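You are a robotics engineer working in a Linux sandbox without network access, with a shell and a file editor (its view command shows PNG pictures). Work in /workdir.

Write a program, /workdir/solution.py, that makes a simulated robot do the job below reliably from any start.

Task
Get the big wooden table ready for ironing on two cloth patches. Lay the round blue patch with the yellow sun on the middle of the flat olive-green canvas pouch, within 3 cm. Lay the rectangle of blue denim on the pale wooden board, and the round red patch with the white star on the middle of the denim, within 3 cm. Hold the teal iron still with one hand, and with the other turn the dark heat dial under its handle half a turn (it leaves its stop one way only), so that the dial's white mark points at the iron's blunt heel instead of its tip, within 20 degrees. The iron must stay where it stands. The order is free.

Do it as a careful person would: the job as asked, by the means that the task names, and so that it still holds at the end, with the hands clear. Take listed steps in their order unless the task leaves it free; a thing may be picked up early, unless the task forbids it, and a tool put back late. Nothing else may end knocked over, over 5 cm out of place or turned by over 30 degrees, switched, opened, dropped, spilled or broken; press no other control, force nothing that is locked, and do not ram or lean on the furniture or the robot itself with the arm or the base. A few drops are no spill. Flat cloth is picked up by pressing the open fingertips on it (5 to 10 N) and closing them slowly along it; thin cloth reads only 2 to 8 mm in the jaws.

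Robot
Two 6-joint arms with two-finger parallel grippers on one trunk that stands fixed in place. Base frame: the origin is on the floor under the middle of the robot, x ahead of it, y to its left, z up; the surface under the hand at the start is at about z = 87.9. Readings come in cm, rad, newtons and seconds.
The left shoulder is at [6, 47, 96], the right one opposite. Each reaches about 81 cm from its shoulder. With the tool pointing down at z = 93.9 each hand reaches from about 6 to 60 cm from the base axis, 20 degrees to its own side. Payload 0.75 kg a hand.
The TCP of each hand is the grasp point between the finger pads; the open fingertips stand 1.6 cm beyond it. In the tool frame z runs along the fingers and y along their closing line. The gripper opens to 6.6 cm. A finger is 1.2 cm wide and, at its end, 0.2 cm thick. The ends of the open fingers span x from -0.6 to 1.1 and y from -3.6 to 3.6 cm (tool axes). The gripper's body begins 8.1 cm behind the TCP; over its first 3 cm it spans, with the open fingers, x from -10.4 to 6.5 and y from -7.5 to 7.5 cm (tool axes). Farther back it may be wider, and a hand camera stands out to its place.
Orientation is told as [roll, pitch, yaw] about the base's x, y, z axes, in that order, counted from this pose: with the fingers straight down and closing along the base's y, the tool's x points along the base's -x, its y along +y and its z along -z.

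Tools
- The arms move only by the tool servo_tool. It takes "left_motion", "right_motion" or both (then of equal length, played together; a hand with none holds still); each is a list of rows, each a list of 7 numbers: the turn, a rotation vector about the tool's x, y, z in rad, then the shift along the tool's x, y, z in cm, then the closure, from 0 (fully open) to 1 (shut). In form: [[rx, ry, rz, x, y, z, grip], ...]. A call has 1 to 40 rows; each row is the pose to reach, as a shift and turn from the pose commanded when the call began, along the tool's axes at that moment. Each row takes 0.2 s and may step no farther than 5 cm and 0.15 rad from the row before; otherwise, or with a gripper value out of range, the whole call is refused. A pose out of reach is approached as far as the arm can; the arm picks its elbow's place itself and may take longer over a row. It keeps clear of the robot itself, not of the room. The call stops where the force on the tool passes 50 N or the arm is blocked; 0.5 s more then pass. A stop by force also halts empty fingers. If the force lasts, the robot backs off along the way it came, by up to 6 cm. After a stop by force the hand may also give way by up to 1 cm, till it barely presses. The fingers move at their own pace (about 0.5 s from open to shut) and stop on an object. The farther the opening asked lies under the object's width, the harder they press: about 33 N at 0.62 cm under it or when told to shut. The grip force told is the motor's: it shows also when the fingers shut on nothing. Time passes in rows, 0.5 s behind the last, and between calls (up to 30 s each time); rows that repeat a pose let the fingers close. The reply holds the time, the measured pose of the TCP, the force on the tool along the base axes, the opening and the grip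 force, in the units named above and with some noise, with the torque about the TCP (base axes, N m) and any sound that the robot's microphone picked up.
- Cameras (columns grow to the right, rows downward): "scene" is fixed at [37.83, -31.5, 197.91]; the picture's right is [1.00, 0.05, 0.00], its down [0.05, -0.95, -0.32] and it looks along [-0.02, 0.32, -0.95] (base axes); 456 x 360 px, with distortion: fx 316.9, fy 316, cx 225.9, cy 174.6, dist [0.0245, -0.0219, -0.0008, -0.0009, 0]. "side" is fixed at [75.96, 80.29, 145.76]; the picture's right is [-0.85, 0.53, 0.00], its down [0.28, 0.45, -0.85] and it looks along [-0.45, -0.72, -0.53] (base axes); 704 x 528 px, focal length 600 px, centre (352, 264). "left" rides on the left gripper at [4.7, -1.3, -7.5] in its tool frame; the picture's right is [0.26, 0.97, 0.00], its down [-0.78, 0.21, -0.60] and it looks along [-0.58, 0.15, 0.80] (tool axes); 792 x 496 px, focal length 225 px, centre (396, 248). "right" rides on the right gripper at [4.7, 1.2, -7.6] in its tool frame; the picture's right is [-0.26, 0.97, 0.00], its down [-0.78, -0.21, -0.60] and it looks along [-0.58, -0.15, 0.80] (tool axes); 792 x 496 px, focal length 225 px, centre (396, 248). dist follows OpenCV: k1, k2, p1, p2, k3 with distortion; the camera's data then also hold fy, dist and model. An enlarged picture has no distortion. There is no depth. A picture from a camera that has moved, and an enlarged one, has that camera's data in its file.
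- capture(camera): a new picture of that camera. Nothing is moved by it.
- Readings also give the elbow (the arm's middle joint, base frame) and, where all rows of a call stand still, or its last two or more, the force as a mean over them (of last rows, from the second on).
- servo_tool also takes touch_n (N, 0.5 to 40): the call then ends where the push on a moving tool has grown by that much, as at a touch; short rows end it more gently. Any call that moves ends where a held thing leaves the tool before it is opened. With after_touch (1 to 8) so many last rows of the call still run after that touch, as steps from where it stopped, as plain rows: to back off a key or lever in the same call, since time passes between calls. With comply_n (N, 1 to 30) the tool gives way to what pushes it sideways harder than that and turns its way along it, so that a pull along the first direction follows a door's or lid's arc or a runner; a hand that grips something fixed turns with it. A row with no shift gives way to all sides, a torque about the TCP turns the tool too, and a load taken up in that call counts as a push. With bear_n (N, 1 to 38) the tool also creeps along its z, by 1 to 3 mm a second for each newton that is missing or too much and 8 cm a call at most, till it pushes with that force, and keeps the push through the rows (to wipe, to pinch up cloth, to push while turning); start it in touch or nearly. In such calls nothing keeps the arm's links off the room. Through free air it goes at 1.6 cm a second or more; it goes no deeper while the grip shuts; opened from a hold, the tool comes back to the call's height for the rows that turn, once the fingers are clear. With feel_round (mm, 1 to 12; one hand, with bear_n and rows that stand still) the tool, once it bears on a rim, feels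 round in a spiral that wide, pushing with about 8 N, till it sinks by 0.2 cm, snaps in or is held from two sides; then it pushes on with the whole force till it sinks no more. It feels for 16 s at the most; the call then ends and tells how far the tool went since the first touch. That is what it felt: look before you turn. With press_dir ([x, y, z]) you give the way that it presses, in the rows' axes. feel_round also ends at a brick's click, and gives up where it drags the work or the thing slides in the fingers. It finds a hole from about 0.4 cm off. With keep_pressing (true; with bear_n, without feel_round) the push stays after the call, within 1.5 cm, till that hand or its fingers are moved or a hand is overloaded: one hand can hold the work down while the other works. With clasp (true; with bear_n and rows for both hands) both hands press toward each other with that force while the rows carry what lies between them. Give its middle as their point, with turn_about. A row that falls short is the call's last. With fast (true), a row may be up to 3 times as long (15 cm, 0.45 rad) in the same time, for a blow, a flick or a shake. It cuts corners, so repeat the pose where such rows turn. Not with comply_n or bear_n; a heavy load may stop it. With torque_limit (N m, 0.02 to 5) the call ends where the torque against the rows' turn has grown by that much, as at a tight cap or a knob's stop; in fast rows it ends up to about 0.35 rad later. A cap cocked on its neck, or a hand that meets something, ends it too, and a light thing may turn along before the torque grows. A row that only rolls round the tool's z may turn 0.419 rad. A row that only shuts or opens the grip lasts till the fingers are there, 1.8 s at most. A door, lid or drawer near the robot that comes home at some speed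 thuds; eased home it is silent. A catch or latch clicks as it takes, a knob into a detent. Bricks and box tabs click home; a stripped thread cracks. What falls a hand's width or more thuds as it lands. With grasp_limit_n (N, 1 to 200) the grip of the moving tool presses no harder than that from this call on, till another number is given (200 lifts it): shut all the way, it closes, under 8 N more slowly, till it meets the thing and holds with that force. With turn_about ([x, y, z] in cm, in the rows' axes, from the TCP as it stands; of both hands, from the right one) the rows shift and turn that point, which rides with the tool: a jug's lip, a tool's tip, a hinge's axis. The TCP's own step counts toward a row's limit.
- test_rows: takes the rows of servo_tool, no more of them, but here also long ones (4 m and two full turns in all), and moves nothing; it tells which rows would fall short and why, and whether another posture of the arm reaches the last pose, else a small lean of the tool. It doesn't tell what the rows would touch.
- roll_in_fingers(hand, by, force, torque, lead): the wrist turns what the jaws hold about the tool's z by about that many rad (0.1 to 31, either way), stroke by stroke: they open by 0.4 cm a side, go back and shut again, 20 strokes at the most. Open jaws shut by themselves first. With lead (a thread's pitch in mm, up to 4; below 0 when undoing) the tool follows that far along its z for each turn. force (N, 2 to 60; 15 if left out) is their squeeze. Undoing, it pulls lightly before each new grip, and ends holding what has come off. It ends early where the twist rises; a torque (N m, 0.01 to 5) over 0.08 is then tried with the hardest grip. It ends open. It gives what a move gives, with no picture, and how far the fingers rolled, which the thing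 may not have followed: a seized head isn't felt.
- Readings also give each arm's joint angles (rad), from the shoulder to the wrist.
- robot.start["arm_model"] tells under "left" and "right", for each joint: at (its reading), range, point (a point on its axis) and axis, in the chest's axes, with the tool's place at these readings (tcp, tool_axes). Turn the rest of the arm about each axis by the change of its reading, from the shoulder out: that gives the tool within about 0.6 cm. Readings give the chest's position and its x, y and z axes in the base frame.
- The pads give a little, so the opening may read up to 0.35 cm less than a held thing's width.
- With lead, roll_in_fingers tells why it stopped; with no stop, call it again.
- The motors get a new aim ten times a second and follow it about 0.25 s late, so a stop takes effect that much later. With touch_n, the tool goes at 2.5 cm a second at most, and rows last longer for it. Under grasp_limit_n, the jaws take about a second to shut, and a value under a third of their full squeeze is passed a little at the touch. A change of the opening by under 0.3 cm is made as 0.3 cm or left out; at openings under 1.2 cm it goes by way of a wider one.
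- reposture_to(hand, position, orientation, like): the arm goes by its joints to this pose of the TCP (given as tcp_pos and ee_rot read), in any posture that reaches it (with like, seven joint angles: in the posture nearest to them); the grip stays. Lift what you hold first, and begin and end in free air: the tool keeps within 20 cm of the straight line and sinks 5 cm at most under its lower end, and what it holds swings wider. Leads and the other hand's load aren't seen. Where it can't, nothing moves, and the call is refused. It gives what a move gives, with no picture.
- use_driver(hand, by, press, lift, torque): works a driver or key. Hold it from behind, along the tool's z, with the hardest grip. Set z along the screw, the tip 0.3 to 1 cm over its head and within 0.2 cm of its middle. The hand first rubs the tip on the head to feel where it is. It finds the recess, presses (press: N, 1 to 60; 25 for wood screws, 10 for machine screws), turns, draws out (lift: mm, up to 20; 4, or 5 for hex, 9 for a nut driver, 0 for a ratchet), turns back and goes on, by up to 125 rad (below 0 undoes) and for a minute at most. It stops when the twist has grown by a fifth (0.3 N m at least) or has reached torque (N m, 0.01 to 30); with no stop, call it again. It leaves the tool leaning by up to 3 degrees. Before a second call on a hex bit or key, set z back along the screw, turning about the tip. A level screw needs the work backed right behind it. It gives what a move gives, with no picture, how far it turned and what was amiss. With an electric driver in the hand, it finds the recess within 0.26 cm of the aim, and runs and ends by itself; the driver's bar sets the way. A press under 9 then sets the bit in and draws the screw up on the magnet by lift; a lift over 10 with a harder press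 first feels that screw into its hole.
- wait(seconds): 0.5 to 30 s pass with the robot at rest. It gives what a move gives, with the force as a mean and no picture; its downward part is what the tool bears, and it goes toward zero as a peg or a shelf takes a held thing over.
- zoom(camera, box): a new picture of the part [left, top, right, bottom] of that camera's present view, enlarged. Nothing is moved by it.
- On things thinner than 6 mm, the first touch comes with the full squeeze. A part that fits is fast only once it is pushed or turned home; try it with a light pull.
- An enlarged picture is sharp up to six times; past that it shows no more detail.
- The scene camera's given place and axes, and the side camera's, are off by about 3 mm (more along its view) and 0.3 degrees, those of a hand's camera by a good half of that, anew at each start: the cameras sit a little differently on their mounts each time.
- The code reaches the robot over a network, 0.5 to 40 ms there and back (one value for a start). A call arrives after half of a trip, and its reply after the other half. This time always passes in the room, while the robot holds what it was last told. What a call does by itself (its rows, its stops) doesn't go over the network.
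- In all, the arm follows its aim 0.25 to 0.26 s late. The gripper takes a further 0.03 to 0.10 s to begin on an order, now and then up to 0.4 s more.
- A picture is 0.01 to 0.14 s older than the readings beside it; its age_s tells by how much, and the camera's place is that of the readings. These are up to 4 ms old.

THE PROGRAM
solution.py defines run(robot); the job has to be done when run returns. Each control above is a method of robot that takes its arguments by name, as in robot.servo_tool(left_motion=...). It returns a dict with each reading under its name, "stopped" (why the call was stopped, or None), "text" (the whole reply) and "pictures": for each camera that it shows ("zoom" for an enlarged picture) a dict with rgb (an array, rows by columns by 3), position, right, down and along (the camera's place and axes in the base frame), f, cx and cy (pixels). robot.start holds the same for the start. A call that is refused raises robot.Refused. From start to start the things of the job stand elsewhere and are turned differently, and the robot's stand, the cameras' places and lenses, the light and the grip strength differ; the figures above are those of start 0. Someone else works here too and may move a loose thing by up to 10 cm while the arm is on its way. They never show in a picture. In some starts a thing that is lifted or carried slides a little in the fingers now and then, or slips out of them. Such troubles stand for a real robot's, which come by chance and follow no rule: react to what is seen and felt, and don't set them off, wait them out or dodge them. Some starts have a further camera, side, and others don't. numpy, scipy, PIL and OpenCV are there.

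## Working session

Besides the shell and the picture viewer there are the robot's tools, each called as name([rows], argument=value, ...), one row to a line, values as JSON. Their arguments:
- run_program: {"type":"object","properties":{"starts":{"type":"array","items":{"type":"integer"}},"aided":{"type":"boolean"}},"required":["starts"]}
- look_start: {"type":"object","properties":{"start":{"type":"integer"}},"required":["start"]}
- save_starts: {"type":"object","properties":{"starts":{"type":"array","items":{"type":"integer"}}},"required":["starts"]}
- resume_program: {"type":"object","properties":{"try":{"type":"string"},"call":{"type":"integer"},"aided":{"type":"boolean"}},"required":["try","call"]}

Start 0 reads:
time_s: 0.0
left_tcp_pos: [30.13, 18.75, 118.58]
left_ee_rot: [0.009, 0.007, 0.002]
left_contact_force: [0.9, -0.6, -0.4]
left_moment: [0.02, 0.04, -0.02]
left_finger_gap: 6.6
left_gripper_force: 0.1
left_joint angles: [0.864, 0.166, 0.0, 0.92, 0.0, 2.066, 0.866]
left_elbow: [13.01, 38.8, 124.62]
right_tcp_pos: [30.04, -47.06, 115.77]
right_ee_rot: [-0.002, 0.007, -0.002]
right_contact_force: [0.6, 0.2, 0.3]
right_moment: [0.03, 0.07, 0.02]
right_finger_gap: 6.6
right_gripper_force: 0.0
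right_joint angles: [0.0, -0.335, 0.0, 1.585, -0.003, 1.901, 0.0]
right_elbow: [1.7, -47.0, 126.28]
chest position: [0.0, -0.0, 96.0]
chest axes: [[1.0, 0.0, 0.0], [0.0, 1.0, 0.0], [0.0, 0.0, 1.0]]
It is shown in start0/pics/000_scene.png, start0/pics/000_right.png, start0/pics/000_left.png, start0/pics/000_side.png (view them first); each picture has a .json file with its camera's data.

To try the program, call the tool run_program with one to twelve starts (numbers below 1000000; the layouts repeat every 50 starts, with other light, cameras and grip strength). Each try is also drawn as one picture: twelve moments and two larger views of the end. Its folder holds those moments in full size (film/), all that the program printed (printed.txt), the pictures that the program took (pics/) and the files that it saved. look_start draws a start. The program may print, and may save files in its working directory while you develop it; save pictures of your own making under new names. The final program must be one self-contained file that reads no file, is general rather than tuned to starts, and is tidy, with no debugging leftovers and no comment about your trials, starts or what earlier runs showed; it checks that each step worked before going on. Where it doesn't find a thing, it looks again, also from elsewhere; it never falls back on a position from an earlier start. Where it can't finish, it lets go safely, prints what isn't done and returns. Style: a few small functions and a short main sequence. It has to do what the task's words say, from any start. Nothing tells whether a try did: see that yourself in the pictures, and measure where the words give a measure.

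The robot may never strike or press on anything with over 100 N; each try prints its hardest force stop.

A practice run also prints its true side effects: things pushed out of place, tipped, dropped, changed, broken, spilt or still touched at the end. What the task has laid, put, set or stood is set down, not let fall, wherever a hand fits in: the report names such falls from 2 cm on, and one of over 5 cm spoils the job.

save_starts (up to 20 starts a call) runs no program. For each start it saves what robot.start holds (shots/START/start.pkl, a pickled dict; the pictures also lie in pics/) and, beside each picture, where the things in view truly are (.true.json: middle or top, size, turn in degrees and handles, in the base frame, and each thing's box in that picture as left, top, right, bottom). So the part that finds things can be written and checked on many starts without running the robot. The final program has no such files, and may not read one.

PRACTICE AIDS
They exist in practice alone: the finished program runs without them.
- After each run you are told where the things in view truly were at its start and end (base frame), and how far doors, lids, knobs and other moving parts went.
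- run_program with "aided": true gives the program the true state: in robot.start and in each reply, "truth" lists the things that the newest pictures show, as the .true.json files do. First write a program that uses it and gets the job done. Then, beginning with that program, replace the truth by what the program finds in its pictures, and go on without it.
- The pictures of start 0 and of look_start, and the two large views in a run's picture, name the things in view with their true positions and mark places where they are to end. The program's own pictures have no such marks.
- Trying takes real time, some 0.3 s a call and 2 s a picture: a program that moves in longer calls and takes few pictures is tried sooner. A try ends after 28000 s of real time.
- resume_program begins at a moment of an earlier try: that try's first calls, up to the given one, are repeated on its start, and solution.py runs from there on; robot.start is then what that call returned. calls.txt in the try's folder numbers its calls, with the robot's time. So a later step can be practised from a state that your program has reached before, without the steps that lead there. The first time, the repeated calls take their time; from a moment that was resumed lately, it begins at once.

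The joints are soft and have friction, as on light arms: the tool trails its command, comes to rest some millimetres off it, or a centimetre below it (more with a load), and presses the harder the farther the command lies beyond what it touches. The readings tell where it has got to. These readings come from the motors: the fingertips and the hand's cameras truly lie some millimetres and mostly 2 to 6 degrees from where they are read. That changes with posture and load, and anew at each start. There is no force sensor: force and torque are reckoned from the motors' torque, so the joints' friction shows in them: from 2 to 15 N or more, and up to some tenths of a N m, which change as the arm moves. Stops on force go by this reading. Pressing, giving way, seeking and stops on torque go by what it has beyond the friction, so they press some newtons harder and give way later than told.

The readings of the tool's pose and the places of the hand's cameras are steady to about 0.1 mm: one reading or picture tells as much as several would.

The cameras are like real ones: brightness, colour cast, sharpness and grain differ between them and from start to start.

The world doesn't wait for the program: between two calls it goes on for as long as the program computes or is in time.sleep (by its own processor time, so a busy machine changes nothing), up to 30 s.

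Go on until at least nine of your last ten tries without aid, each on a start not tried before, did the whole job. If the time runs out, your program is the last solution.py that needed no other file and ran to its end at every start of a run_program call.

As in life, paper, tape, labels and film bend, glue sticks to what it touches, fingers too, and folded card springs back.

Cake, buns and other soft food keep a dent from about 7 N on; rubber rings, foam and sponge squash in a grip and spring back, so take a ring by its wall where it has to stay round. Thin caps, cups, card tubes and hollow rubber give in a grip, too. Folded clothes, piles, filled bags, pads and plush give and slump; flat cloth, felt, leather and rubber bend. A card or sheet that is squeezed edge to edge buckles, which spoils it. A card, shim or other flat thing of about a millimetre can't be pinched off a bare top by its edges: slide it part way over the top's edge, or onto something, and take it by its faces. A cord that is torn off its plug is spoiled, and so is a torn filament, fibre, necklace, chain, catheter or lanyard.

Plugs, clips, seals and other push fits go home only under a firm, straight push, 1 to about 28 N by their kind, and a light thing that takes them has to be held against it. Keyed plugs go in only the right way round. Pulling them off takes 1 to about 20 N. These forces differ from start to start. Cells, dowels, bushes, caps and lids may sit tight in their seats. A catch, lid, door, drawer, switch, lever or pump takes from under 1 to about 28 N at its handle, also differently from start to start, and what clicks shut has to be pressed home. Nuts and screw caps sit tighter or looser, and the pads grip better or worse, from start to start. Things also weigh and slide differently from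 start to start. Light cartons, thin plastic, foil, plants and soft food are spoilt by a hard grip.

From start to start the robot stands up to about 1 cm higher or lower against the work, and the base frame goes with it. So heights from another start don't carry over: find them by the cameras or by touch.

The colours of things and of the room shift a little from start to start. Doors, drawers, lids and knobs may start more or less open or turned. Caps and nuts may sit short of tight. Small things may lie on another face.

```bash
cd /workdir; ls -laR . | head -50; cat start0/pics/*.json; nproc; python3 -c "import cv2, scipy, numpy, sys; print(cv2.__version__, scipy.__version__, numpy.__version__, sys.version)"; pip list 2>/dev/null
```

```text
.:
total 16
drwxr-xr-x  4 agent agent 4096 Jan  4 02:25 .
drwxr-xr-x 22 root  root  4096 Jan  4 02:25 ..
drwxr-xr-x  2 agent agent 4096 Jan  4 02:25 pics
drwxr-xr-x  3 agent agent 4096 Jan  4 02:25 start0

./pics:
total 8
drwxr-xr-x 2 agent agent 4096 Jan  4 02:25 .
drwxr-xr-x 4 agent agent 4096 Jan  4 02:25 ..

./start0:
total 12
drwxr-xr-x 3 agent agent 4096 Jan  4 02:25 .
drwxr-xr-x 4 agent agent 4096 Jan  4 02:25 ..
drwxr-xr-x 2 agent agent 4096 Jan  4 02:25 pics

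./start0/pics:
total 1980
drwxr-xr-x 2 agent agent   4096 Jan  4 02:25 .
drwxr-xr-x 3 agent agent   4096 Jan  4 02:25 ..
-rw-r--r-- 1 agent agent    192 Jan  1  1970 000_left.json
-rw-r--r-- 1 agent agent 515497 Jan  1  1970 000_left.png
-rw-r--r-- 1 agent agent    198 Jan  1  1970 000_right.json
-rw-r--r-- 1 agent agent 598566 Jan  1  1970 000_right.png
-rw-r--r-- 1 agent agent    275 Jan  1  1970 000_scene.json
-rw-r--r-- 1 agent agent 284145 Jan  1  1970 000_scene.png
-rw-r--r-- 1 agent agent    195 Jan  1  1970 000_side.json
-rw-r--r-- 1 agent agent 594276 Jan  1  1970 000_side.png
{"position": [25.52, 17.47, 126.12], "right": [-0.2585, 0.966, 0.01], "down": [0.7794, 0.2025, 0.593], "along": [0.5707, 0.1611, -0.8052], "f": 224.7, "cx": 396.0, "cy": 248.0, "age_s": 0.064}{"position": [25.33, -45.82, 123.31], "right": [0.2582, 0.9661, -0.005], "down": [0.7799, -0.2053, 0.5913], "along": [0.5701, -0.1566, -0.8065], "f": 224.7, "cx": 396.0, "cy": 248.0, "age_s": 0.092}{"position": [37.83, -31.5, 197.91], "right": [0.9988, 0.0488, 0.0], "down": [0.0462, -0.9464, -0.3195], "along": [-0.0156, 0.3192, -0.9476], "f": 316.9, "cx": 225.9, "cy": 174.6, "fy": 316.0, "dist": [0.0245, -0.0219, -0.0008, -0.0009, 0], "model": "radial", "age_s": 0.073}{"position": [75.96, 80.29, 145.76], "right": [-0.8486, 0.529, 0.0], "down": [0.2815, 0.4515, -0.8467], "along": [-0.4479, -0.7185, -0.5321], "f": 600.1, "cx": 352.0, "cy": 264.0, "age_s": 0.065}2
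4.12.0 1.16.1 2.3.5 3.13.15 (main, Aug  5 2026, 12:25:43) [GCC 15.3.0]
```

View /workdir/start0/pics/000_scene.png

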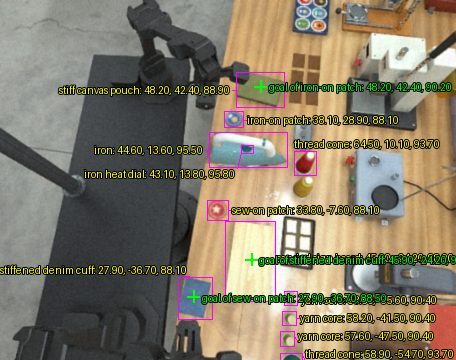

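View /workdir/start0/pics/000_right.png

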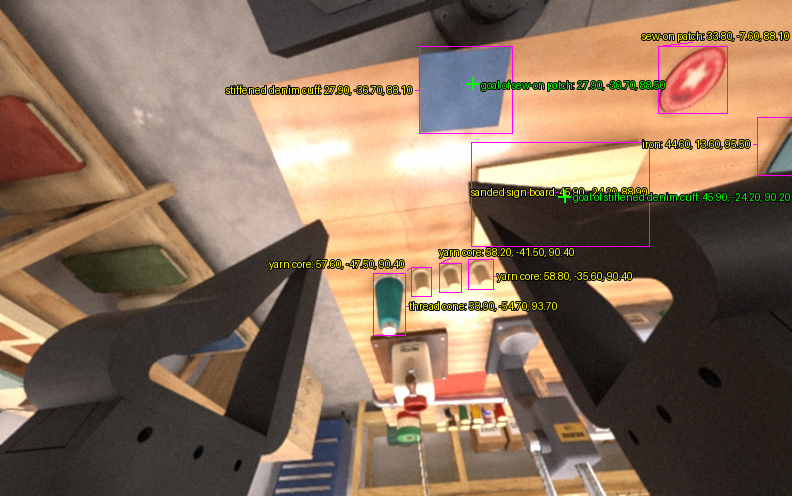

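View /workdir/start0/pics/000_left.png

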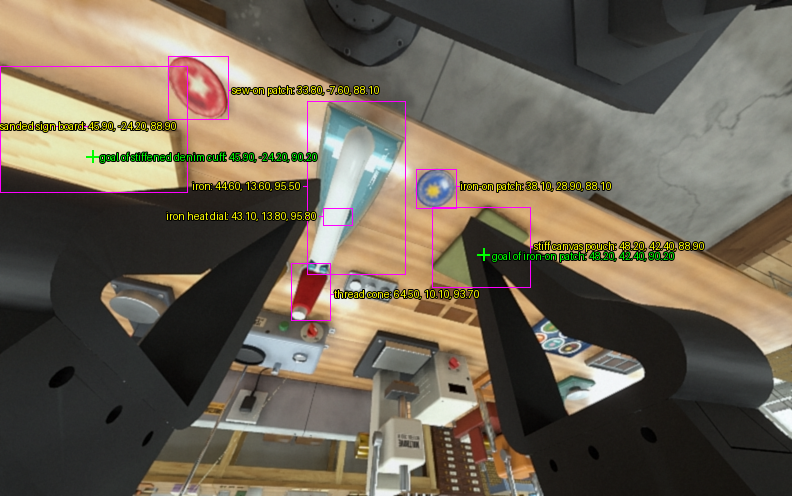

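View /workdir/start0/pics/000_side.png

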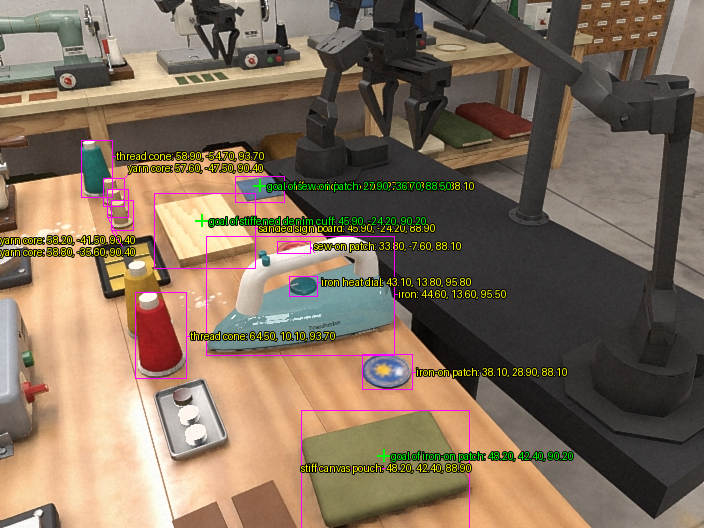

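save_starts(starts=[0,1,2,3,4,5,6,7,8,9,10,11,12,13,14,15,16,17,18,19])

```text
shots/0: start.pkl, pics/000_scene.true.json, pics/000_right.true.json, pics/000_left.true.json, pics/000_side.true.json
shots/1: start.pkl, pics/000_scene.true.json, pics/000_right.true.json, pics/000_left.true.json, pics/000_side.true.json
shots/2: start.pkl, pics/000_scene.true.json, pics/000_right.true.json, pics/000_left.true.json, pics/000_side.true.json
shots/3: start.pkl, pics/000_scene.true.json, pics/000_right.true.json, pics/000_left.true.json, pics/000_side.true.json
shots/4: start.pkl, pics/000_scene.true.json, pics/000_right.true.json, pics/000_left.true.json, pics/000_side.true.json
shots/5: start.pkl, pics/000_scene.true.json, pics/000_right.true.json, pics/000_left.true.json, pics/000_side.true.json
shots/6: start.pkl, pics/000_scene.true.json, pics/000_right.true.json, pics/000_left.true.json, pics/000_side.true.json
shots/7: start.pkl, pics/000_scene.true.json, pics/000_right.true.json, pics/000_left.true.json, pics/000_side.true.json
shots/8: start.pkl, pics/000_scene.true.json, pics/000_right.true.json, pics/000_left.true.json, pics/000_side.true.json
shots/9: start.pkl, pics/000_scene.true.json, pics/000_right.true.json, pics/000_left.true.json, pics/000_side.true.json
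shots/10: start.pkl, pics/000_scene.true.json, pics/000_right.true.json, pics/000_left.true.json, pics/000_side.true.json
shots/11: start.pkl, pics/000_scene.true.json, pics/000_right.true.json, pics/000_left.true.json, pics/000_side.true.json
shots/12: start.pkl, pics/000_scene.true.json, pics/000_right.true.json, pics/000_left.true.json, pics/000_side.true.json
shots/13: start.pkl, pics/000_scene.true.json, pics/000_right.true.json, pics/000_left.true.json, pics/000_side.true.json
shots/14: start.pkl, pics/000_scene.true.json, pics/000_right.true.json, pics/000_left.true.json, pics/000_side.true.json
shots/15: start.pkl, pics/000_scene.true.json, pics/000_right.true.json, pics/000_left.true.json, pics/000_side.true.json
shots/16: start.pkl, pics/000_scene.true.json, pics/000_right.true.json, pics/000_left.true.json, pics/000_side.true.json
shots/17: start.pkl, pics/000_scene.true.json, pics/000_right.true.json, pics/000_left.true.json, pics/000_side.true.json
shots/18: start.pkl, pics/000_scene.true.json, pics/000_right.true.json, pics/000_left.true.json, pics/000_side.true.json
shots/19: start.pkl, pics/000_scene.true.json, pics/000_right.true.json, pics/000_left.true.json, pics/000_side.true.json
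```

```bash
cd /workdir; ls -R shots/0; cat shots/0/pics/000_scene.true.json; echo; python3 -c "
import pickle,pprint
s=pickle.load(open('shots/0/start.pkl','rb'))
for k,v in s.items():
    if k=='pictures':
        for c,p in v.items():
            print(c,{a:(b.shape if a=='rgb' else b) for a,b in p.items()})
    else: print(k,repr(v))
"
```

```text
shots/0:
pics
start.pkl

shots/0/pics:
000_left.json
000_left.png
000_left.true.json
000_right.json
000_right.png
000_right.true.json
000_scene.json
000_scene.png
000_scene.true.json
000_side.json
000_side.png
000_side.true.json
{"time_s": 0.0, "things": [{"name": "iron-on patch", "centre": [38.1, 28.9, 88.1], "size": [7.0, 7.0, 0.3], "yaw": -131.0, "tilt": 0, "foot_top_z": [87.9, 88.2], "box": [224, 111, 243, 127]}, {"name": "stiff canvas pouch", "centre": [48.2, 42.4, 88.9], "size": [17.0, 12.0, 2.0], "yaw": -15.0, "tilt": 0, "foot_top_z": [87.9, 89.9], "box": [236, 72, 284, 107]}, {"name": "stiffened denim cuff", "centre": [27.9, -36.7, 88.1], "size": [8.5, 11.0, 0.3], "yaw": 171.0, "tilt": 0, "foot_top_z": [87.9, 88.2], "box": [178, 277, 212, 319]}, {"name": "sanded sign board", "centre": [45.9, -24.2, 88.9], "size": [24.0, 14.0, 2.0], "yaw": -96.0, "tilt": 0, "foot_top_z": [87.9, 89.9], "box": [225, 221, 275, 301]}, {"name": "sew-on patch", "centre": [33.8, -7.6, 88.1], "size": [7.0, 7.0, 0.3], "yaw": 72.0, "tilt": 0, "foot_top_z": [87.9, 88.2], "box": [207, 200, 228, 220]}, {"name": "iron", "centre": [44.6, 13.6, 95.5], "size": [28.0, 11.5, 15.1], "yaw": 172.0, "tilt": 0, "foot_top_z": [87.9, 103.1], "handles": [[43.6, 13.8, 100.8]], "box": [209, 132, 287, 167]}, {"name": "iron heat dial", "centre": [43.1, 13.8, 95.8], "handles": [[43.1, 13.8, 95.9]], "moves": "turns", "axis": [0.0, 0.0, -1.0], "pivot": [43.1, 13.8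, 95.3], "now": 0.0, "shut_open": [0.0, 270.0], "box": [241, 145, 253, 153]}, {"name": "yarn core", "centre": [57.6, -47.5, 90.4], "size": [4.2, 4.2, 5.0], "yaw": -96.0, "tilt": 0, "foot_top_z": [87.9, 92.9], "box": [280, 331, 294, 346]}, {"name": "thread cone", "centre": [58.9, -54.7, 93.7], "size": [6.8, 6.5, 11.5], "yaw": -146.0, "tilt": 0, "foot_top_z": [87.9, 99.4], "box": [280, 353, 302, 362]}, {"name": "yarn core", "centre": [58.2, -41.5, 90.4], "size": [4.2, 4.2, 5.0], "yaw": -96.0, "tilt": 0, "foot_top_z": [87.9, 92.9], "box": [282, 311, 296, 325]}, {"name": "yarn core", "centre": [58.8, -35.6, 90.4], "size": [4.2, 4.2, 5.0], "yaw": -96.0, "tilt": 0, "foot_top_z": [87.9, 92.9], "box": [284, 291, 297, 305]}, {"name": "thread cone", "centre": [64.5, 10.1, 93.7], "size": [6.8, 6.5, 11.5], "yaw": 108.0, "tilt": 0, "foot_top_z": [87.9, 99.4], "box": [294, 151, 316, 175]}]}
stopped None
text 'time_s: 0.0\nleft_tcp_pos: [30.13, 18.75, 118.58]\nleft_ee_rot: [0.009, 0.007, 0.002]\nleft_contact_force: [0.9, -0.6, -0.4]\nleft_moment: [0.02, 0.04, -0.02]\nleft_finger_gap: 6.6\nleft_gripper_force: 0.1\nleft_joint angles: [0.864, 0.166, 0.0, 0.92, 0.0, 2.066, 0.866]\nleft_elbow: [13.01, 38.8, 124.62]\nright_tcp_pos: [30.04, -47.06, 115.77]\nright_ee_rot: [-0.002, 0.007, -0.002]\nright_contact_force: [0.6, 0.2, 0.3]\nright_moment: [0.03, 0.07, 0.02]\nright_finger_gap: 6.6\nright_gripper_force: 0.0\nright_joint angles: [0.0, -0.335, 0.0, 1.585, -0.003, 1.901, 0.0]\nright_elbow: [1.7, -47.0, 126.28]\nchest position: [0.0, -0.0, 96.0]\nchest axes: [[1.0, 0.0, 0.0], [0.0, 1.0, 0.0], [0.0, 0.0, 1.0]]'
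time_s 0.0
left_tcp_pos [30.13, 18.75, 118.58]
left_ee_rot [0.009, 0.007, 0.002]
left_contact_force [0.9, -0.6, -0.4]
left_moment [0.02, 0.04, -0.02]
left_finger_gap 6.6
left_gripper_force 0.1
left_joint angles [0.864, 0.166, 0.0, 0.92, 0.0, 2.066, 0.866]
left_elbow [13.01, 38.8, 124.62]
right_tcp_pos [30.04, -47.06, 115.77]
right_ee_rot [-0.002, 0.007, -0.002]
right_contact_force [0.6, 0.2, 0.3]
right_moment [0.03, 0.07, 0.02]
right_finger_gap 6.6
right_gripper_force 0.0
right_joint angles [0.0, -0.335, 0.0, 1.585, -0.003, 1.901, 0.0]
right_elbow [1.7, -47.0, 126.28]
chest position [0.0, -0.0, 96.0]
chest axes [[1.0, 0.0, 0.0], [0.0, 1.0, 0.0], [0.0, 0.0, 1.0]]
scene {'position': array([ 37.83, -31.5 , 197.91]), 'right': array([0.9988, 0.0488, 0.    ]), 'down': array([ 0.0462, -0.9464, -0.3195]), 'along': array([-0.0156,  0.3192, -0.9476]), 'f': 316.9, 'cx': 225.9, 'cy': 174.6, 'fy': 316.0, 'dist': array([ 0.0245, -0.0219, -0.0008, -0.0009,  0.    ]), 'model': 'radial', 'age_s': 0.073, 'rgb': (360, 456, 3)}
right {'position': array([ 25.33, -45.82, 123.31]), 'right': array([ 0.2582,  0.9661, -0.005 ]), 'down': array([ 0.7799, -0.2053,  0.5913]), 'along': array([ 0.5701, -0.1566, -0.8065]), 'f': 224.7, 'cx': 396.0, 'cy': 248.0, 'age_s': 0.092, 'rgb': (496, 792, 3)}
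left {'position': array([ 25.52,  17.47, 126.12]), 'right': array([-0.2585,  0.966 ,  0.01  ]), 'down': array([0.7794, 0.2025, 0.593 ]), 'along': array([ 0.5707,  0.1611, -0.8052]), 'f': 224.7, 'cx': 396.0, 'cy': 248.0, 'age_s': 0.064, 'rgb': (496, 792, 3)}
side {'position': array([ 75.96,  80.29, 145.76]), 'right': array([-0.8486,  0.529 ,  0.    ]), 'down': array([ 0.2815,  0.4515, -0.8467]), 'along': array([-0.4479, -0.7185, -0.5321]), 'f': 600.1, 'cx': 352.0, 'cy': 264.0, 'age_s': 0.065, 'rgb': (528, 704, 3)}
arm_model {'left': {'at': [0.86394, 0.1665, 0.0, 0.92031, 0.00017, 2.06647, 0.86568], 'range': [[-3.05433, 3.05433], [-1.81514, 1.22173], [0.0, 0.0], [0.03491, 3.10669], [-3.05433, 3.05433], [-1.8326, 2.19911], [-3.05433, 3.05433]], 'point': [[6.0, 47.0, -4.8], [6.0, 47.0, 0.0], [6.0, 47.0, 0.0], [13.04, 38.75, 28.6], [24.54, 25.29, 37.9], [30.29, 18.56, 42.56], [30.21, 18.65, 32.08]], 'axis': [[0.0, 0.0, -1.0], [0.7604, 0.6494, 0.0], [0.0, 0.0, 0.0], [0.7604, 0.6494, 0.0], [-0.5748, 0.6731, -0.4653], [0.7605, 0.6494, -0.0001], [0.0077, -0.0088, 0.9999]], 'slides': [False, False, False, False, False, False, False], 'tcp': [30.14, 18.74, 22.58], 'tool_axes': [[-1.0, -0.0025, 0.0068], [-0.0024, 1.0, 0.0088], [-0.0069, 0.0088, -0.9999]]}, 'right': {'at': [-0.00052, -0.33545, 0.0, 1.58528, -0.00279, 1.90014, -0.00017], 'range': [[-3.05433, 3.05433], [-1.81514, 1.22173], [0.0, 0.0], [0.03491, 3.10669], [-3.05433, 3.05433], [-1.8326, 2.19911], [-3.05433, 3.05433]], 'point': [[6.0, -47.0, -4.81], [6.0, -47.0, 0.0], [6.0, -47.0, 0.0], [1.75, -47.0, 30.29], [20.73, -47.01, 36.6], [30.22, -47.01, 39.75], [30.13, -47.04, 29.28]], 'axis': [[0.0, 0.0, 1.0], [0.0005, 1.0, 0.0], [0.0, 0.0, 0.0], [0.0005, 1.0, 0.0], [0.9489, -0.0005, 0.3155], [0.0014, 1.0, -0.0026], [-0.0085, -0.0026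, -1.0]], 'slides': [False, False, False, False, False, False, False], 'tcp': [30.05, -47.06, 19.78], 'tool_axes': [[-1.0, 0.002, 0.0077], [0.002, 1.0, -0.0026], [-0.0077, -0.0026, -1.0]]}}
```

save_starts(starts=[20,21,22,23,24,25,26,27,28,29])

```text
shots/20: start.pkl, pics/000_scene.true.json, pics/000_right.true.json, pics/000_left.true.json, pics/000_side.true.json
shots/21: start.pkl, pics/000_scene.true.json, pics/000_right.true.json, pics/000_left.true.json, pics/000_side.true.json
shots/22: start.pkl, pics/000_scene.true.json, pics/000_right.true.json, pics/000_left.true.json, pics/000_side.true.json
shots/23: start.pkl, pics/000_scene.true.json, pics/000_right.true.json, pics/000_left.true.json, pics/000_side.true.json
shots/24: start.pkl, pics/000_scene.true.json, pics/000_right.true.json, pics/000_left.true.json, pics/000_side.true.json
shots/25: start.pkl, pics/000_scene.true.json, pics/000_right.true.json, pics/000_left.true.json, pics/000_side.true.json
shots/26: start.pkl, pics/000_scene.true.json, pics/000_right.true.json, pics/000_left.true.json, pics/000_side.true.json
shots/27: start.pkl, pics/000_scene.true.json, pics/000_right.true.json, pics/000_left.true.json, pics/000_side.true.json
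shots/28: start.pkl, pics/000_scene.true.json, pics/000_right.true.json, pics/000_left.true.json, pics/000_side.true.json
shots/29: start.pkl, pics/000_scene.true.json, pics/000_right.true.json, pics/000_left.true.json, pics/000_side.true.json
```

```bash
cd /workdir; mkdir -p dev; cat > dev/lay.py <<'E'
import pickle,json,glob,os,numpy as np,cv2
def truth(n):
    T={}
    for f in sorted(glob.glob(f'/workdir/shots/{n}/pics/*.true.json')):
        for t in json.load(open(f))['things']:
            T.setdefault((t['name'],tuple(t['centre'])),t)
    return list(T.values())
def start(n): return pickle.load(open(f'/workdir/shots/{n}/start.pkl','rb'))
if __name__=='__main__':
  ims=[]
  for n in range(20):
    s=start(n);T=truth(n)
    print(n,list(s['pictures']),s['pictures']['scene']['position'],s['pictures']['scene']['rgb'].shape,s['pictures']['scene']['f'],s['pictures']['left']['rgb'].shape,s['pictures']['left']['f'],s['left_tcp_pos'],s['right_tcp_pos'],s['chest position'])
    for t in T:
        if t['name'] in('yarn core','thread cone'): continue
        print('    ',t['name'],t['centre'],t.get('size'),t.get('yaw'),t.get('foot_top_z'),t.get('now'),t.get('axis'),t.get('shut_open'))
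    ims.append(cv2.resize(s['pictures']['scene']['rgb'],(456,360)))
  for k in range(2):
    g=np.vstack([np.hstack(ims[k*12+r*4:k*12+r*4+4]) for r in range(3 if k==0 else 2)])
    cv2.imwrite(f'dev/g{k}.png',g[...,::-1])
E
python3 dev/lay.py
```

```text
0 ['scene', 'right', 'left', 'side'] [ 37.83 -31.5  197.91] (360, 456, 3) 316.9 (496, 792, 3) 224.7 [30.13, 18.75, 118.58] [30.04, -47.06, 115.77] [0.0, -0.0, 96.0]
     iron-on patch [38.1, 28.9, 88.1] [7.0, 7.0, 0.3] -131.0 [87.9, 88.2] None None None
     stiff canvas pouch [48.2, 42.4, 88.9] [17.0, 12.0, 2.0] -15.0 [87.9, 89.9] None None None
     stiffened denim cuff [27.9, -36.7, 88.1] [8.5, 11.0, 0.3] 171.0 [87.9, 88.2] None None None
     sanded sign board [45.9, -24.2, 88.9] [24.0, 14.0, 2.0] -96.0 [87.9, 89.9] None None None
     sew-on patch [33.8, -7.6, 88.1] [7.0, 7.0, 0.3] 72.0 [87.9, 88.2] None None None
     iron [44.6, 13.6, 95.5] [28.0, 11.5, 15.1] 172.0 [87.9, 103.1] None None None
     iron heat dial [43.1, 13.8, 95.8] None None None 0.0 [0.0, 0.0, -1.0] [0.0, 270.0]
1 ['scene', 'right', 'left', 'side'] [ 57.63 -32.4  198.02] (360, 456, 3) 321.0 (496, 792, 3) 224.7 [25.51, 13.93, 119.18] [30.01, -47.04, 115.72] [0.01, -0.02, 95.99]
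     iron-on patch [38.5, 37.0, 88.7] [7.0, 7.0, 0.3] 4.0 [88.5, 88.8] None None None
     stiff canvas pouch [55.0, 40.5, 89.5] [17.0, 12.0, 2.0] 42.0 [88.5, 90.5] None None None
     stiffened denim cuff [32.6, -41.9, 88.7] [8.5, 11.0, 0.3] 114.0 [88.5, 88.8] None None None
     sanded sign board [50.7, -30.7, 89.5] [24.0, 14.0, 2.0] 81.0 [88.5, 90.5] None None None
     sew-on patch [34.9, -8.7, 88.7] [7.0, 7.0, 0.3] -23.0 [88.5, 88.8] None None None
     iron [48.3, 6.0, 96.1] [28.0, 11.5, 15.1] -15.0 [88.5, 103.7] None None None
     iron heat dial [49.7, 5.7, 96.4] None None None 0.0 [0.0, 0.0, -1.0] [0.0, 270.0]
2 ['scene', 'right', 'left', 'side'] [ 46.79 -33.35 195.99] (360, 456, 3) 353.5 (496, 792, 3) 224.7 [30.41, 18.18, 118.58] [30.0, -47.02, 115.71] [0.01, 0.01, 96.01]
     iron-on patch [41.6, 31.9, 88.1] [7.0, 7.0, 0.3] -103.0 [88.0, 88.3] None None None
     stiff canvas pouch [55.0, 37.0, 89.0] [17.0, 12.0, 2.0] 83.0 [88.0, 90.0] None None None
     stiffened denim cuff [41.0, -28.5, 88.1] [8.5, 11.0, 0.3] -21.0 [88.0, 88.3] None None None
     sanded sign board [54.2, -22.7, 89.0] [24.0, 14.0, 2.0] -90.0 [88.0, 90.0] None None None
     sew-on patch [36.0, -6.6, 88.1] [7.0, 7.0, 0.3] -68.0 [88.0, 88.3] None None None
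     iron [43.4, 16.9, 95.5] [28.0, 11.5, 15.1] 177.0 [88.0, 103.1] None None None
     iron heat dial [41.9, 16.9, 95.9] None None None 0.0 [0.0, 0.0, -1.0] [0.0, 270.0]
3 ['scene', 'right', 'left', 'side'] [ 33.6   23.17 201.2 ] (360, 456, 3) 369.3 (496, 792, 3) 224.7 [26.37, 12.31, 117.64] [27.34, -9.8, 117.52] [0.02, -0.01, 96.02]
     iron-on patch [46.1, 27.6, 87.2] [7.0, 7.0, 0.3] -58.0 [87.1, 87.4] None None None
     stiff canvas pouch [59.3, 35.0, 88.1] [17.0, 12.0, 2.0] -91.0 [87.1, 89.1] None None None
     stiffened denim cuff [42.2, -32.6, 87.2] [8.5, 11.0, 0.3] -89.0 [87.1, 87.4] None None None
     sanded sign board [56.9, -31.6, 88.1] [24.0, 14.0, 2.0] -96.0 [87.1, 89.1] None None None
     sew-on patch [44.7, -18.6, 87.2] [7.0, 7.0, 0.3] -105.0 [87.1, 87.4] None None None
     iron [53.6, 2.8, 94.6] [28.0, 11.5, 15.1] -145.0 [87.1, 102.2] None None None
     iron heat dial [52.4, 2.0, 95.0] None None None 0.0 [0.0, 0.0, -1.0] [0.0, 270.0]
4 ['scene', 'right', 'left', 'side'] [ 32.64 -30.08 195.55] (360, 456, 3) 345.1 (496, 792, 3) 224.7 [25.43, 13.96, 118.79] [29.99, -47.05, 115.75] [0.0, -0.01, 96.0]
     iron-on patch [32.1, 26.5, 88.3] [7.0, 7.0, 0.3] -29.0 [88.1, 88.4] None None None
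     stiff canvas pouch [46.0, 29.7, 89.1] [17.0, 12.0, 2.0] -88.0 [88.1, 90.1] None None None
     stiffened denim cuff [30.7, -35.9, 88.3] [8.5, 11.0, 0.3] -142.0 [88.1, 88.4] None None None
     sanded sign board [46.3, -25.1, 89.1] [24.0, 14.0, 2.0] -89.0 [88.1, 90.1] None None None
     sew-on patch [35.0, -4.7, 88.3] [7.0, 7.0, 0.3] 177.0 [88.1, 88.4] None None None
     iron [35.1, 9.3, 95.7] [28.0, 11.5, 15.1] 172.0 [88.1, 103.3] None None None
     iron heat dial [33.6, 9.5, 96.0] None None None 0.0 [0.0, 0.0, -1.0] [0.0, 270.0]
5 ['scene', 'right', 'left', 'side'] [ 63.59 -16.95 197.66] (360, 456, 3) 346.2 (496, 792, 3) 224.7 [28.84, 20.66, 117.9] [30.06, -47.02, 115.77] [0.0, 0.01, 96.0]
     iron-on patch [32.9, 46.1, 87.4] [7.0, 7.0, 0.3] -10.0 [87.3, 87.6] None None None
     stiff canvas pouch [45.9, 36.0, 88.3] [17.0, 12.0, 2.0] -1.0 [87.3, 89.3] None None None
     stiffened denim cuff [42.8, -33.6, 87.4] [8.5, 11.0, 0.3] -70.0 [87.3, 87.6] None None None
     sanded sign board [57.4, -18.3, 88.3] [24.0, 14.0, 2.0] -83.0 [87.3, 89.3] None None None
     sew-on patch [39.6, -10.8, 87.4] [7.0, 7.0, 0.3] -148.0 [87.3, 87.6] None None None
     iron [43.5, 15.3, 94.8] [28.0, 11.5, 15.1] 13.0 [87.3, 102.4] None None None
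     iron heat dial [45.0, 15.6, 95.2] None None None 0.0 [0.0, 0.0, -1.0] [0.0, 270.0]
6 ['scene', 'right', 'left', 'side'] [ 13.57  19.68 207.7 ] (360, 456, 3) 422.5 (496, 792, 3) 224.7 [27.78, 22.05, 118.74] [30.01, -46.95, 115.75] [0.0, 0.0, 96.01]
     iron-on patch [32.3, 44.1, 88.2] [7.0, 7.0, 0.3] -157.0 [88.1, 88.4] None None None
     stiff canvas pouch [44.4, 55.4, 89.1] [17.0, 12.0, 2.0] 110.0 [88.1, 90.1] None None None
     stiffened denim cuff [39.5, -23.1, 88.2] [8.5, 11.0, 0.3] -92.0 [88.1, 88.4] None None None
     sanded sign board [53.5, -16.1, 89.1] [24.0, 14.0, 2.0] -86.0 [88.1, 90.1] None None None
     sew-on patch [38.0, -7.2, 88.2] [7.0, 7.0, 0.3] 66.0 [88.1, 88.4] None None None
     iron [44.9, 14.2, 95.6] [28.0, 11.5, 15.1] -110.0 [88.1, 103.2] None None None
     iron heat dial [44.4, 12.8, 96.0] None None None 0.0 [0.0, 0.0, -1.0] [0.0, 270.0]
7 ['scene', 'right', 'left', 'side'] [ 61.17 -37.04 230.45] (360, 456, 3) 495.2 (496, 792, 3) 224.7 [26.08, 12.71, 118.92] [30.02, -47.04, 115.78] [0.01, -0.02, 96.0]
     iron-on patch [38.2, 34.4, 88.4] [7.0, 7.0, 0.3] 110.0 [88.3, 88.6] None None None
     stiff canvas pouch [55.4, 36.1, 89.3] [17.0, 12.0, 2.0] -94.0 [88.3, 90.3] None None None
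     stiffened denim cuff [34.4, -29.4, 88.4] [8.5, 11.0, 0.3] -85.0 [88.3, 88.6] None None None
     sanded sign board [51.0, -21.8, 89.3] [24.0, 14.0, 2.0] -94.0 [88.3, 90.3] None None None
     sew-on patch [38.0, -10.3, 88.4] [7.0, 7.0, 0.3] -78.0 [88.3, 88.6] None None None
     iron [44.7, 13.5, 95.9] [28.0, 11.5, 15.1] -15.0 [88.3, 103.4] None None None
     iron heat dial [46.1, 13.1, 96.2] None None None 0.0 [0.0, 0.0, -1.0] [0.0, 270.0]
8 ['scene', 'right', 'left', 'side'] [ 47.7  -37.11 231.54] (360, 456, 3) 469.9 (496, 792, 3) 224.7 [25.55, 13.84, 118.42] [30.04, -47.01, 115.74] [0.01, -0.01, 95.99]
     iron-on patch [36.6, 39.6, 87.9] [7.0, 7.0, 0.3] 145.0 [87.8, 88.1] None None None
     stiff canvas pouch [48.8, 40.5, 88.8] [17.0, 12.0, 2.0] 94.0 [87.8, 89.8] None None None
     stiffened denim cuff [40.2, -31.2, 87.9] [8.5, 11.0, 0.3] 122.0 [87.8, 88.1] None None None
     sanded sign board [54.9, -14.9, 88.8] [24.0, 14.0, 2.0] -86.0 [87.8, 89.8] None None None
     sew-on patch [40.6, -18.3, 87.9] [7.0, 7.0, 0.3] 95.0 [87.8, 88.1] None None None
     iron [42.3, 9.1, 95.4] [28.0, 11.5, 15.1] 8.0 [87.8, 102.9] None None None
     iron heat dial [43.8, 9.3, 95.7] None None None 0.0 [0.0, 0.0, -1.0] [0.0, 270.0]
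9 ['scene', 'right', 'left', 'side'] [ 22.16  16.08 197.19] (360, 456, 3) 357.3 (496, 792, 3) 224.7 [30.32, 18.37, 118.23] [30.0, -47.0, 115.76] [0.0, -0.01, 96.03]
     iron-on patch [36.8, 36.1, 87.8] [7.0, 7.0, 0.3] -38.0 [87.7, 88.0] None None None
     stiff canvas pouch [53.4, 33.3, 88.7] [17.0, 12.0, 2.0] 91.0 [87.7, 89.7] None None None
     stiffened denim cuff [39.8, -38.4, 87.8] [8.5, 11.0, 0.3] 134.0 [87.7, 88.0] None None None
     sanded sign board [55.5, -25.3, 88.7] [24.0, 14.0, 2.0] -90.0 [87.7, 89.7] None None None
     sew-on patch [32.3, -6.2, 87.8] [7.0, 7.0, 0.3] -176.0 [87.7, 88.0] None None None
     iron [46.8, 6.9, 95.2] [28.0, 11.5, 15.1] 75.0 [87.7, 102.8] None None None
     iron heat dial [47.2, 8.3, 95.6] None None None 0.0 [0.0, 0.0, -1.0] [0.0, 270.0]
10 ['scene', 'right', 'left', 'side'] [  6.31  10.82 197.47] (360, 456, 3) 470.6 (496, 792, 3) 224.7 [26.25, 12.34, 119.35] [30.01, -46.97, 115.79] [-0.01, -0.01, 96.01]
     iron-on patch [40.7, 34.1, 88.9] [7.0, 7.0, 0.3] -121.0 [88.7, 89.0] None None None
     stiff canvas pouch [57.4, 33.7, 89.7] [17.0, 12.0, 2.0] -105.0 [88.7, 90.7] None None None
     stiffened denim cuff [34.4, -28.1, 88.9] [8.5, 11.0, 0.3] 176.0 [88.7, 89.0] None None None
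     sanded sign board [50.4, -27.2, 89.7] [24.0, 14.0, 2.0] -96.0 [88.7, 90.7] None None None
     sew-on patch [37.8, -15.0, 88.9] [7.0, 7.0, 0.3] 7.0 [88.7, 89.0] None None None
     iron [41.1, 4.1, 96.3] [28.0, 11.5, 15.1] 82.0 [88.7, 103.9] None None None
     iron heat dial [41.4, 5.6, 96.6] None None None 0.0 [0.0, 0.0, -1.0] [0.0, 270.0]
11 ['scene', 'right', 'left', 'side'] [ 33.98 -25.51 202.82] (360, 456, 3) 386.2 (496, 792, 3) 224.7 [25.74, 13.55, 119.63] [30.02, -46.96, 115.78] [0.02, 0.01, 96.01]
     iron-on patch [39.3, 49.8, 89.1] [7.0, 7.0, 0.3] -78.0 [89.0, 89.3] None None None
     stiff canvas pouch [52.7, 39.7, 90.0] [17.0, 12.0, 2.0] -176.0 [89.0, 91.0] None None None
     stiffened denim cuff [37.0, -20.9, 89.1] [8.5, 11.0, 0.3] -132.0 [89.0, 89.3] None None None
     sanded sign board [52.9, -15.3, 90.0] [24.0, 14.0, 2.0] -91.0 [89.0, 91.0] None None None
     sew-on patch [36.1, -6.6, 89.1] [7.0, 7.0, 0.3] 52.0 [89.0, 89.3] None None None
     iron [45.8, 6.7, 96.5] [28.0, 11.5, 15.1] -9.0 [89.0, 104.1] None None None
     iron heat dial [47.3, 6.5, 96.9] None None None 0.0 [0.0, 0.0, -1.0] [0.0, 270.0]
12 ['scene', 'right', 'left', 'side'] [ 33.28 -37.04 194.4 ] (360, 456, 3) 339.0 (496, 792, 3) 224.7 [30.19, 18.65, 118.55] [30.06, -47.05, 115.74] [-0.0, 0.01, 95.99]
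     iron-on patch [36.5, 36.1, 88.1] [7.0, 7.0, 0.3] -65.0 [87.9, 88.2] None None None
     stiff canvas pouch [49.5, 37.2, 88.9] [17.0, 12.0, 2.0] -81.0 [87.9, 89.9] None None None
     stiffened denim cuff [38.3, -34.0, 88.1] [8.5, 11.0, 0.3] 6.0 [87.9, 88.2] None None None
     sanded sign board [54.1, -22.6, 88.9] [24.0, 14.0, 2.0] -87.0 [87.9, 89.9] None None None
     sew-on patch [39.6, -21.1, 88.1] [7.0, 7.0, 0.3] -77.0 [87.9, 88.2] None None None
     iron [48.3, 10.4, 95.5] [28.0, 11.5, 15.1] 113.0 [87.9, 103.1] None None None
     iron heat dial [47.7, 11.8, 95.8] None None None 0.0 [0.0, 0.0, -1.0] [0.0, 270.0]
13 ['scene', 'right', 'left', 'side'] [ 23.87  17.32 205.77] (360, 456, 3) 429.1 (496, 792, 3) 224.7 [26.93, 10.86, 118.09] [26.37, -12.08, 118.07] [0.01, 0.01, 96.0]
     iron-on patch [37.5, 35.1, 87.6] [7.0, 7.0, 0.3] 41.0 [87.5, 87.8] None None None
     stiff canvas pouch [54.9, 42.7, 88.5] [17.0, 12.0, 2.0] -74.0 [87.5, 89.5] None None None
     stiffened denim cuff [36.8, -44.8, 87.6] [8.5, 11.0, 0.3] 80.0 [87.5, 87.8] None None None
     sanded sign board [49.1, -26.7, 88.5] [24.0, 14.0, 2.0] 65.0 [87.5, 89.5] None None None
     sew-on patch [33.1, -22.6, 87.6] [7.0, 7.0, 0.3] -37.0 [87.5, 87.8] None None None
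     iron [54.9, 5.2, 95.1] [28.0, 11.5, 15.1] -103.0 [87.5, 102.6] None None None
     iron heat dial [54.6, 3.8, 95.4] None None None 0.0 [0.0, 0.0, -1.0] [0.0, 270.0]
14 ['scene', 'right', 'left', 'side'] [ -3.47   4.33 201.73] (360, 456, 3) 342.3 (496, 792, 3) 224.7 [30.87, 17.54, 118.21] [30.04, -47.03, 115.77] [-0.01, -0.0, 96.01]
     iron-on patch [35.1, 35.3, 87.7] [7.0, 7.0, 0.3] 109.0 [87.6, 87.9] None None None
     stiff canvas pouch [39.4, 49.6, 88.6] [17.0, 12.0, 2.0] -113.0 [87.6, 89.6] None None None
     stiffened denim cuff [27.0, -27.1, 87.7] [8.5, 11.0, 0.3] -179.0 [87.6, 87.9] None None None
     sanded sign board [44.9, -17.9, 88.6] [24.0, 14.0, 2.0] -95.0 [87.6, 89.6] None None None
     sew-on patch [29.2, -11.4, 87.7] [7.0, 7.0, 0.3] -72.0 [87.6, 87.9] None None None
     iron [38.0, 11.5, 95.2] [28.0, 11.5, 15.1] -62.0 [87.6, 102.7] None None None
     iron heat dial [38.7, 10.2, 95.5] None None None 0.0 [0.0, 0.0, -1.0] [0.0, 270.0]
     wound bobbin [62.9, 26.0, 88.5] [2.5, 2.4, 1.1] -95.0 [88.0, 89.1] None None None
15 ['scene', 'right', 'left', 'side'] [ 48.36 -30.96 200.68] (360, 456, 3) 325.2 (496, 792, 3) 224.7 [26.45, 11.94, 118.46] [30.35, -18.46, 118.53] [0.0, 0.0, 96.0]
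     iron-on patch [47.9, 21.4, 88.0] [7.0, 7.0, 0.3] 139.0 [87.9, 88.2] None None None
     stiff canvas pouch [61.8, 31.5, 88.9] [17.0, 12.0, 2.0] -91.0 [87.9, 89.9] None None None
     stiffened denim cuff [41.6, -32.0, 88.0] [8.5, 11.0, 0.3] -77.0 [87.9, 88.2] None None None
     sanded sign board [57.9, -37.4, 88.9] [24.0, 14.0, 2.0] -95.0 [87.9, 89.9] None None None
     sew-on patch [41.6, -15.5, 88.0] [7.0, 7.0, 0.3] -71.0 [87.9, 88.2] None None None
     iron [53.8, 1.8, 95.4] [28.0, 11.5, 15.1] 159.0 [87.9, 103.0] None None None
     iron heat dial [52.4, 2.4, 95.8] None None None 0.0 [0.0, 0.0, -1.0] [0.0, 270.0]
16 ['scene', 'right', 'left', 'side'] [ 40.55  23.96 203.73] (360, 456, 3) 375.3 (496, 792, 3) 224.7 [30.04, 47.03, 119.23] [26.15, -12.64, 119.6] [-0.0, 0.02, 96.01]
     iron-on patch [36.3, 37.1, 89.1] [7.0, 7.0, 0.3] -103.0 [88.9, 89.2] None None None
     stiff canvas pouch [58.9, 36.6, 89.9] [17.0, 12.0, 2.0] 90.0 [88.9, 90.9] None None None
     stiffened denim cuff [38.6, -25.9, 89.1] [8.5, 11.0, 0.3] -133.0 [88.9, 89.2] None None None
     sanded sign board [58.5, -24.3, 89.9] [24.0, 14.0, 2.0] -90.0 [88.9, 90.9] None None None
     sew-on patch [44.5, -15.4, 89.1] [7.0, 7.0, 0.3] -90.0 [88.9, 89.2] None None None
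     iron [44.3, -1.1, 96.5] [28.0, 11.5, 15.1] -165.0 [88.9, 104.1] None None None
     iron heat dial [42.8, -1.6, 96.8] None None None 0.0 [0.0, 0.0, -1.0] [0.0, 270.0]
17 ['scene', 'right', 'left', 'side'] [ 22.5    2.91 204.01] (360, 456, 3) 426.7 (496, 792, 3) 224.7 [25.36, 14.15, 119.62] [30.02, -47.0, 115.74] [-0.01, 0.02, 96.0]
     iron-on patch [43.9, 45.2, 89.1] [7.0, 7.0, 0.3] -89.0 [89.0, 89.3] None None None
     stiff canvas pouch [54.4, 33.5, 90.0] [17.0, 12.0, 2.0] -95.0 [89.0, 91.0] None None None
     stiffened denim cuff [33.4, -25.4, 89.1] [8.5, 11.0, 0.3] -115.0 [89.0, 89.3] None None None
     sanded sign board [49.2, -24.3, 90.0] [24.0, 14.0, 2.0] -95.0 [89.0, 91.0] None None None
     sew-on patch [33.3, -12.8, 89.1] [7.0, 7.0, 0.3] 46.0 [89.0, 89.3] None None None
     iron [49.7, 5.5, 96.5] [28.0, 11.5, 15.1] -107.0 [89.0, 104.1] None None None
     iron heat dial [49.3, 4.0, 96.9] None None None 0.0 [0.0, 0.0, -1.0] [0.0, 270.0]
18 ['scene', 'right', 'left', 'side'] [ 35.23 -25.57 204.05] (360, 456, 3) 322.3 (496, 792, 3) 224.7 [26.91, 23.1, 118.3] [30.01, -47.09, 115.8] [0.01, 0.01, 96.02]
     iron-on patch [33.4, 42.4, 87.8] [7.0, 7.0, 0.3] -160.0 [87.6, 87.9] None None None
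     stiff canvas pouch [46.4, 56.8, 88.6] [17.0, 12.0, 2.0] -6.0 [87.6, 89.6] None None None
     stiffened denim cuff [33.8, -28.4, 87.8] [8.5, 11.0, 0.3] 103.0 [87.6, 87.9] None None None
     sanded sign board [49.7, -13.7, 88.6] [24.0, 14.0, 2.0] -91.0 [87.6, 89.6] None None None
     sew-on patch [34.5, -7.6, 87.8] [7.0, 7.0, 0.3] -79.0 [87.6, 87.9] None None None
     iron [40.5, 18.6, 95.2] [28.0, 11.5, 15.1] -162.0 [87.6, 102.7] None None None
     iron heat dial [39.1, 18.1, 95.5] None None None 0.0 [0.0, 0.0, -1.0] [0.0, 270.0]
19 ['scene', 'right', 'left', 'side'] [ -2.6   -1.43 234.22] (360, 456, 3) 478.1 (496, 792, 3) 224.7 [30.45, 18.16, 118.15] [29.98, -47.08, 115.69] [-0.0, -0.0, 96.0]
     iron-on patch [38.9, 47.8, 87.7] [7.0, 7.0, 0.3] -143.0 [87.6, 87.9] None None None
     stiff canvas pouch [47.4, 35.2, 88.6] [17.0, 12.0, 2.0] -174.0 [87.6, 89.6] None None None
     stiffened denim cuff [36.7, -26.7, 87.7] [8.5, 11.0, 0.3] -16.0 [87.6, 87.9] None None None
     sanded sign board [51.1, -21.7, 88.6] [24.0, 14.0, 2.0] -91.0 [87.6, 89.6] None None None
     sew-on patch [34.1, -12.3, 87.7] [7.0, 7.0, 0.3] 93.0 [87.6, 87.9] None None None
     iron [43.8, 6.5, 95.1] [28.0, 11.5, 15.1] -40.0 [87.6, 102.7] None None None
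     iron heat dial [44.9, 5.6, 95.5] None None None 0.0 [0.0, 0.0, -1.0] [0.0, 270.0]
```

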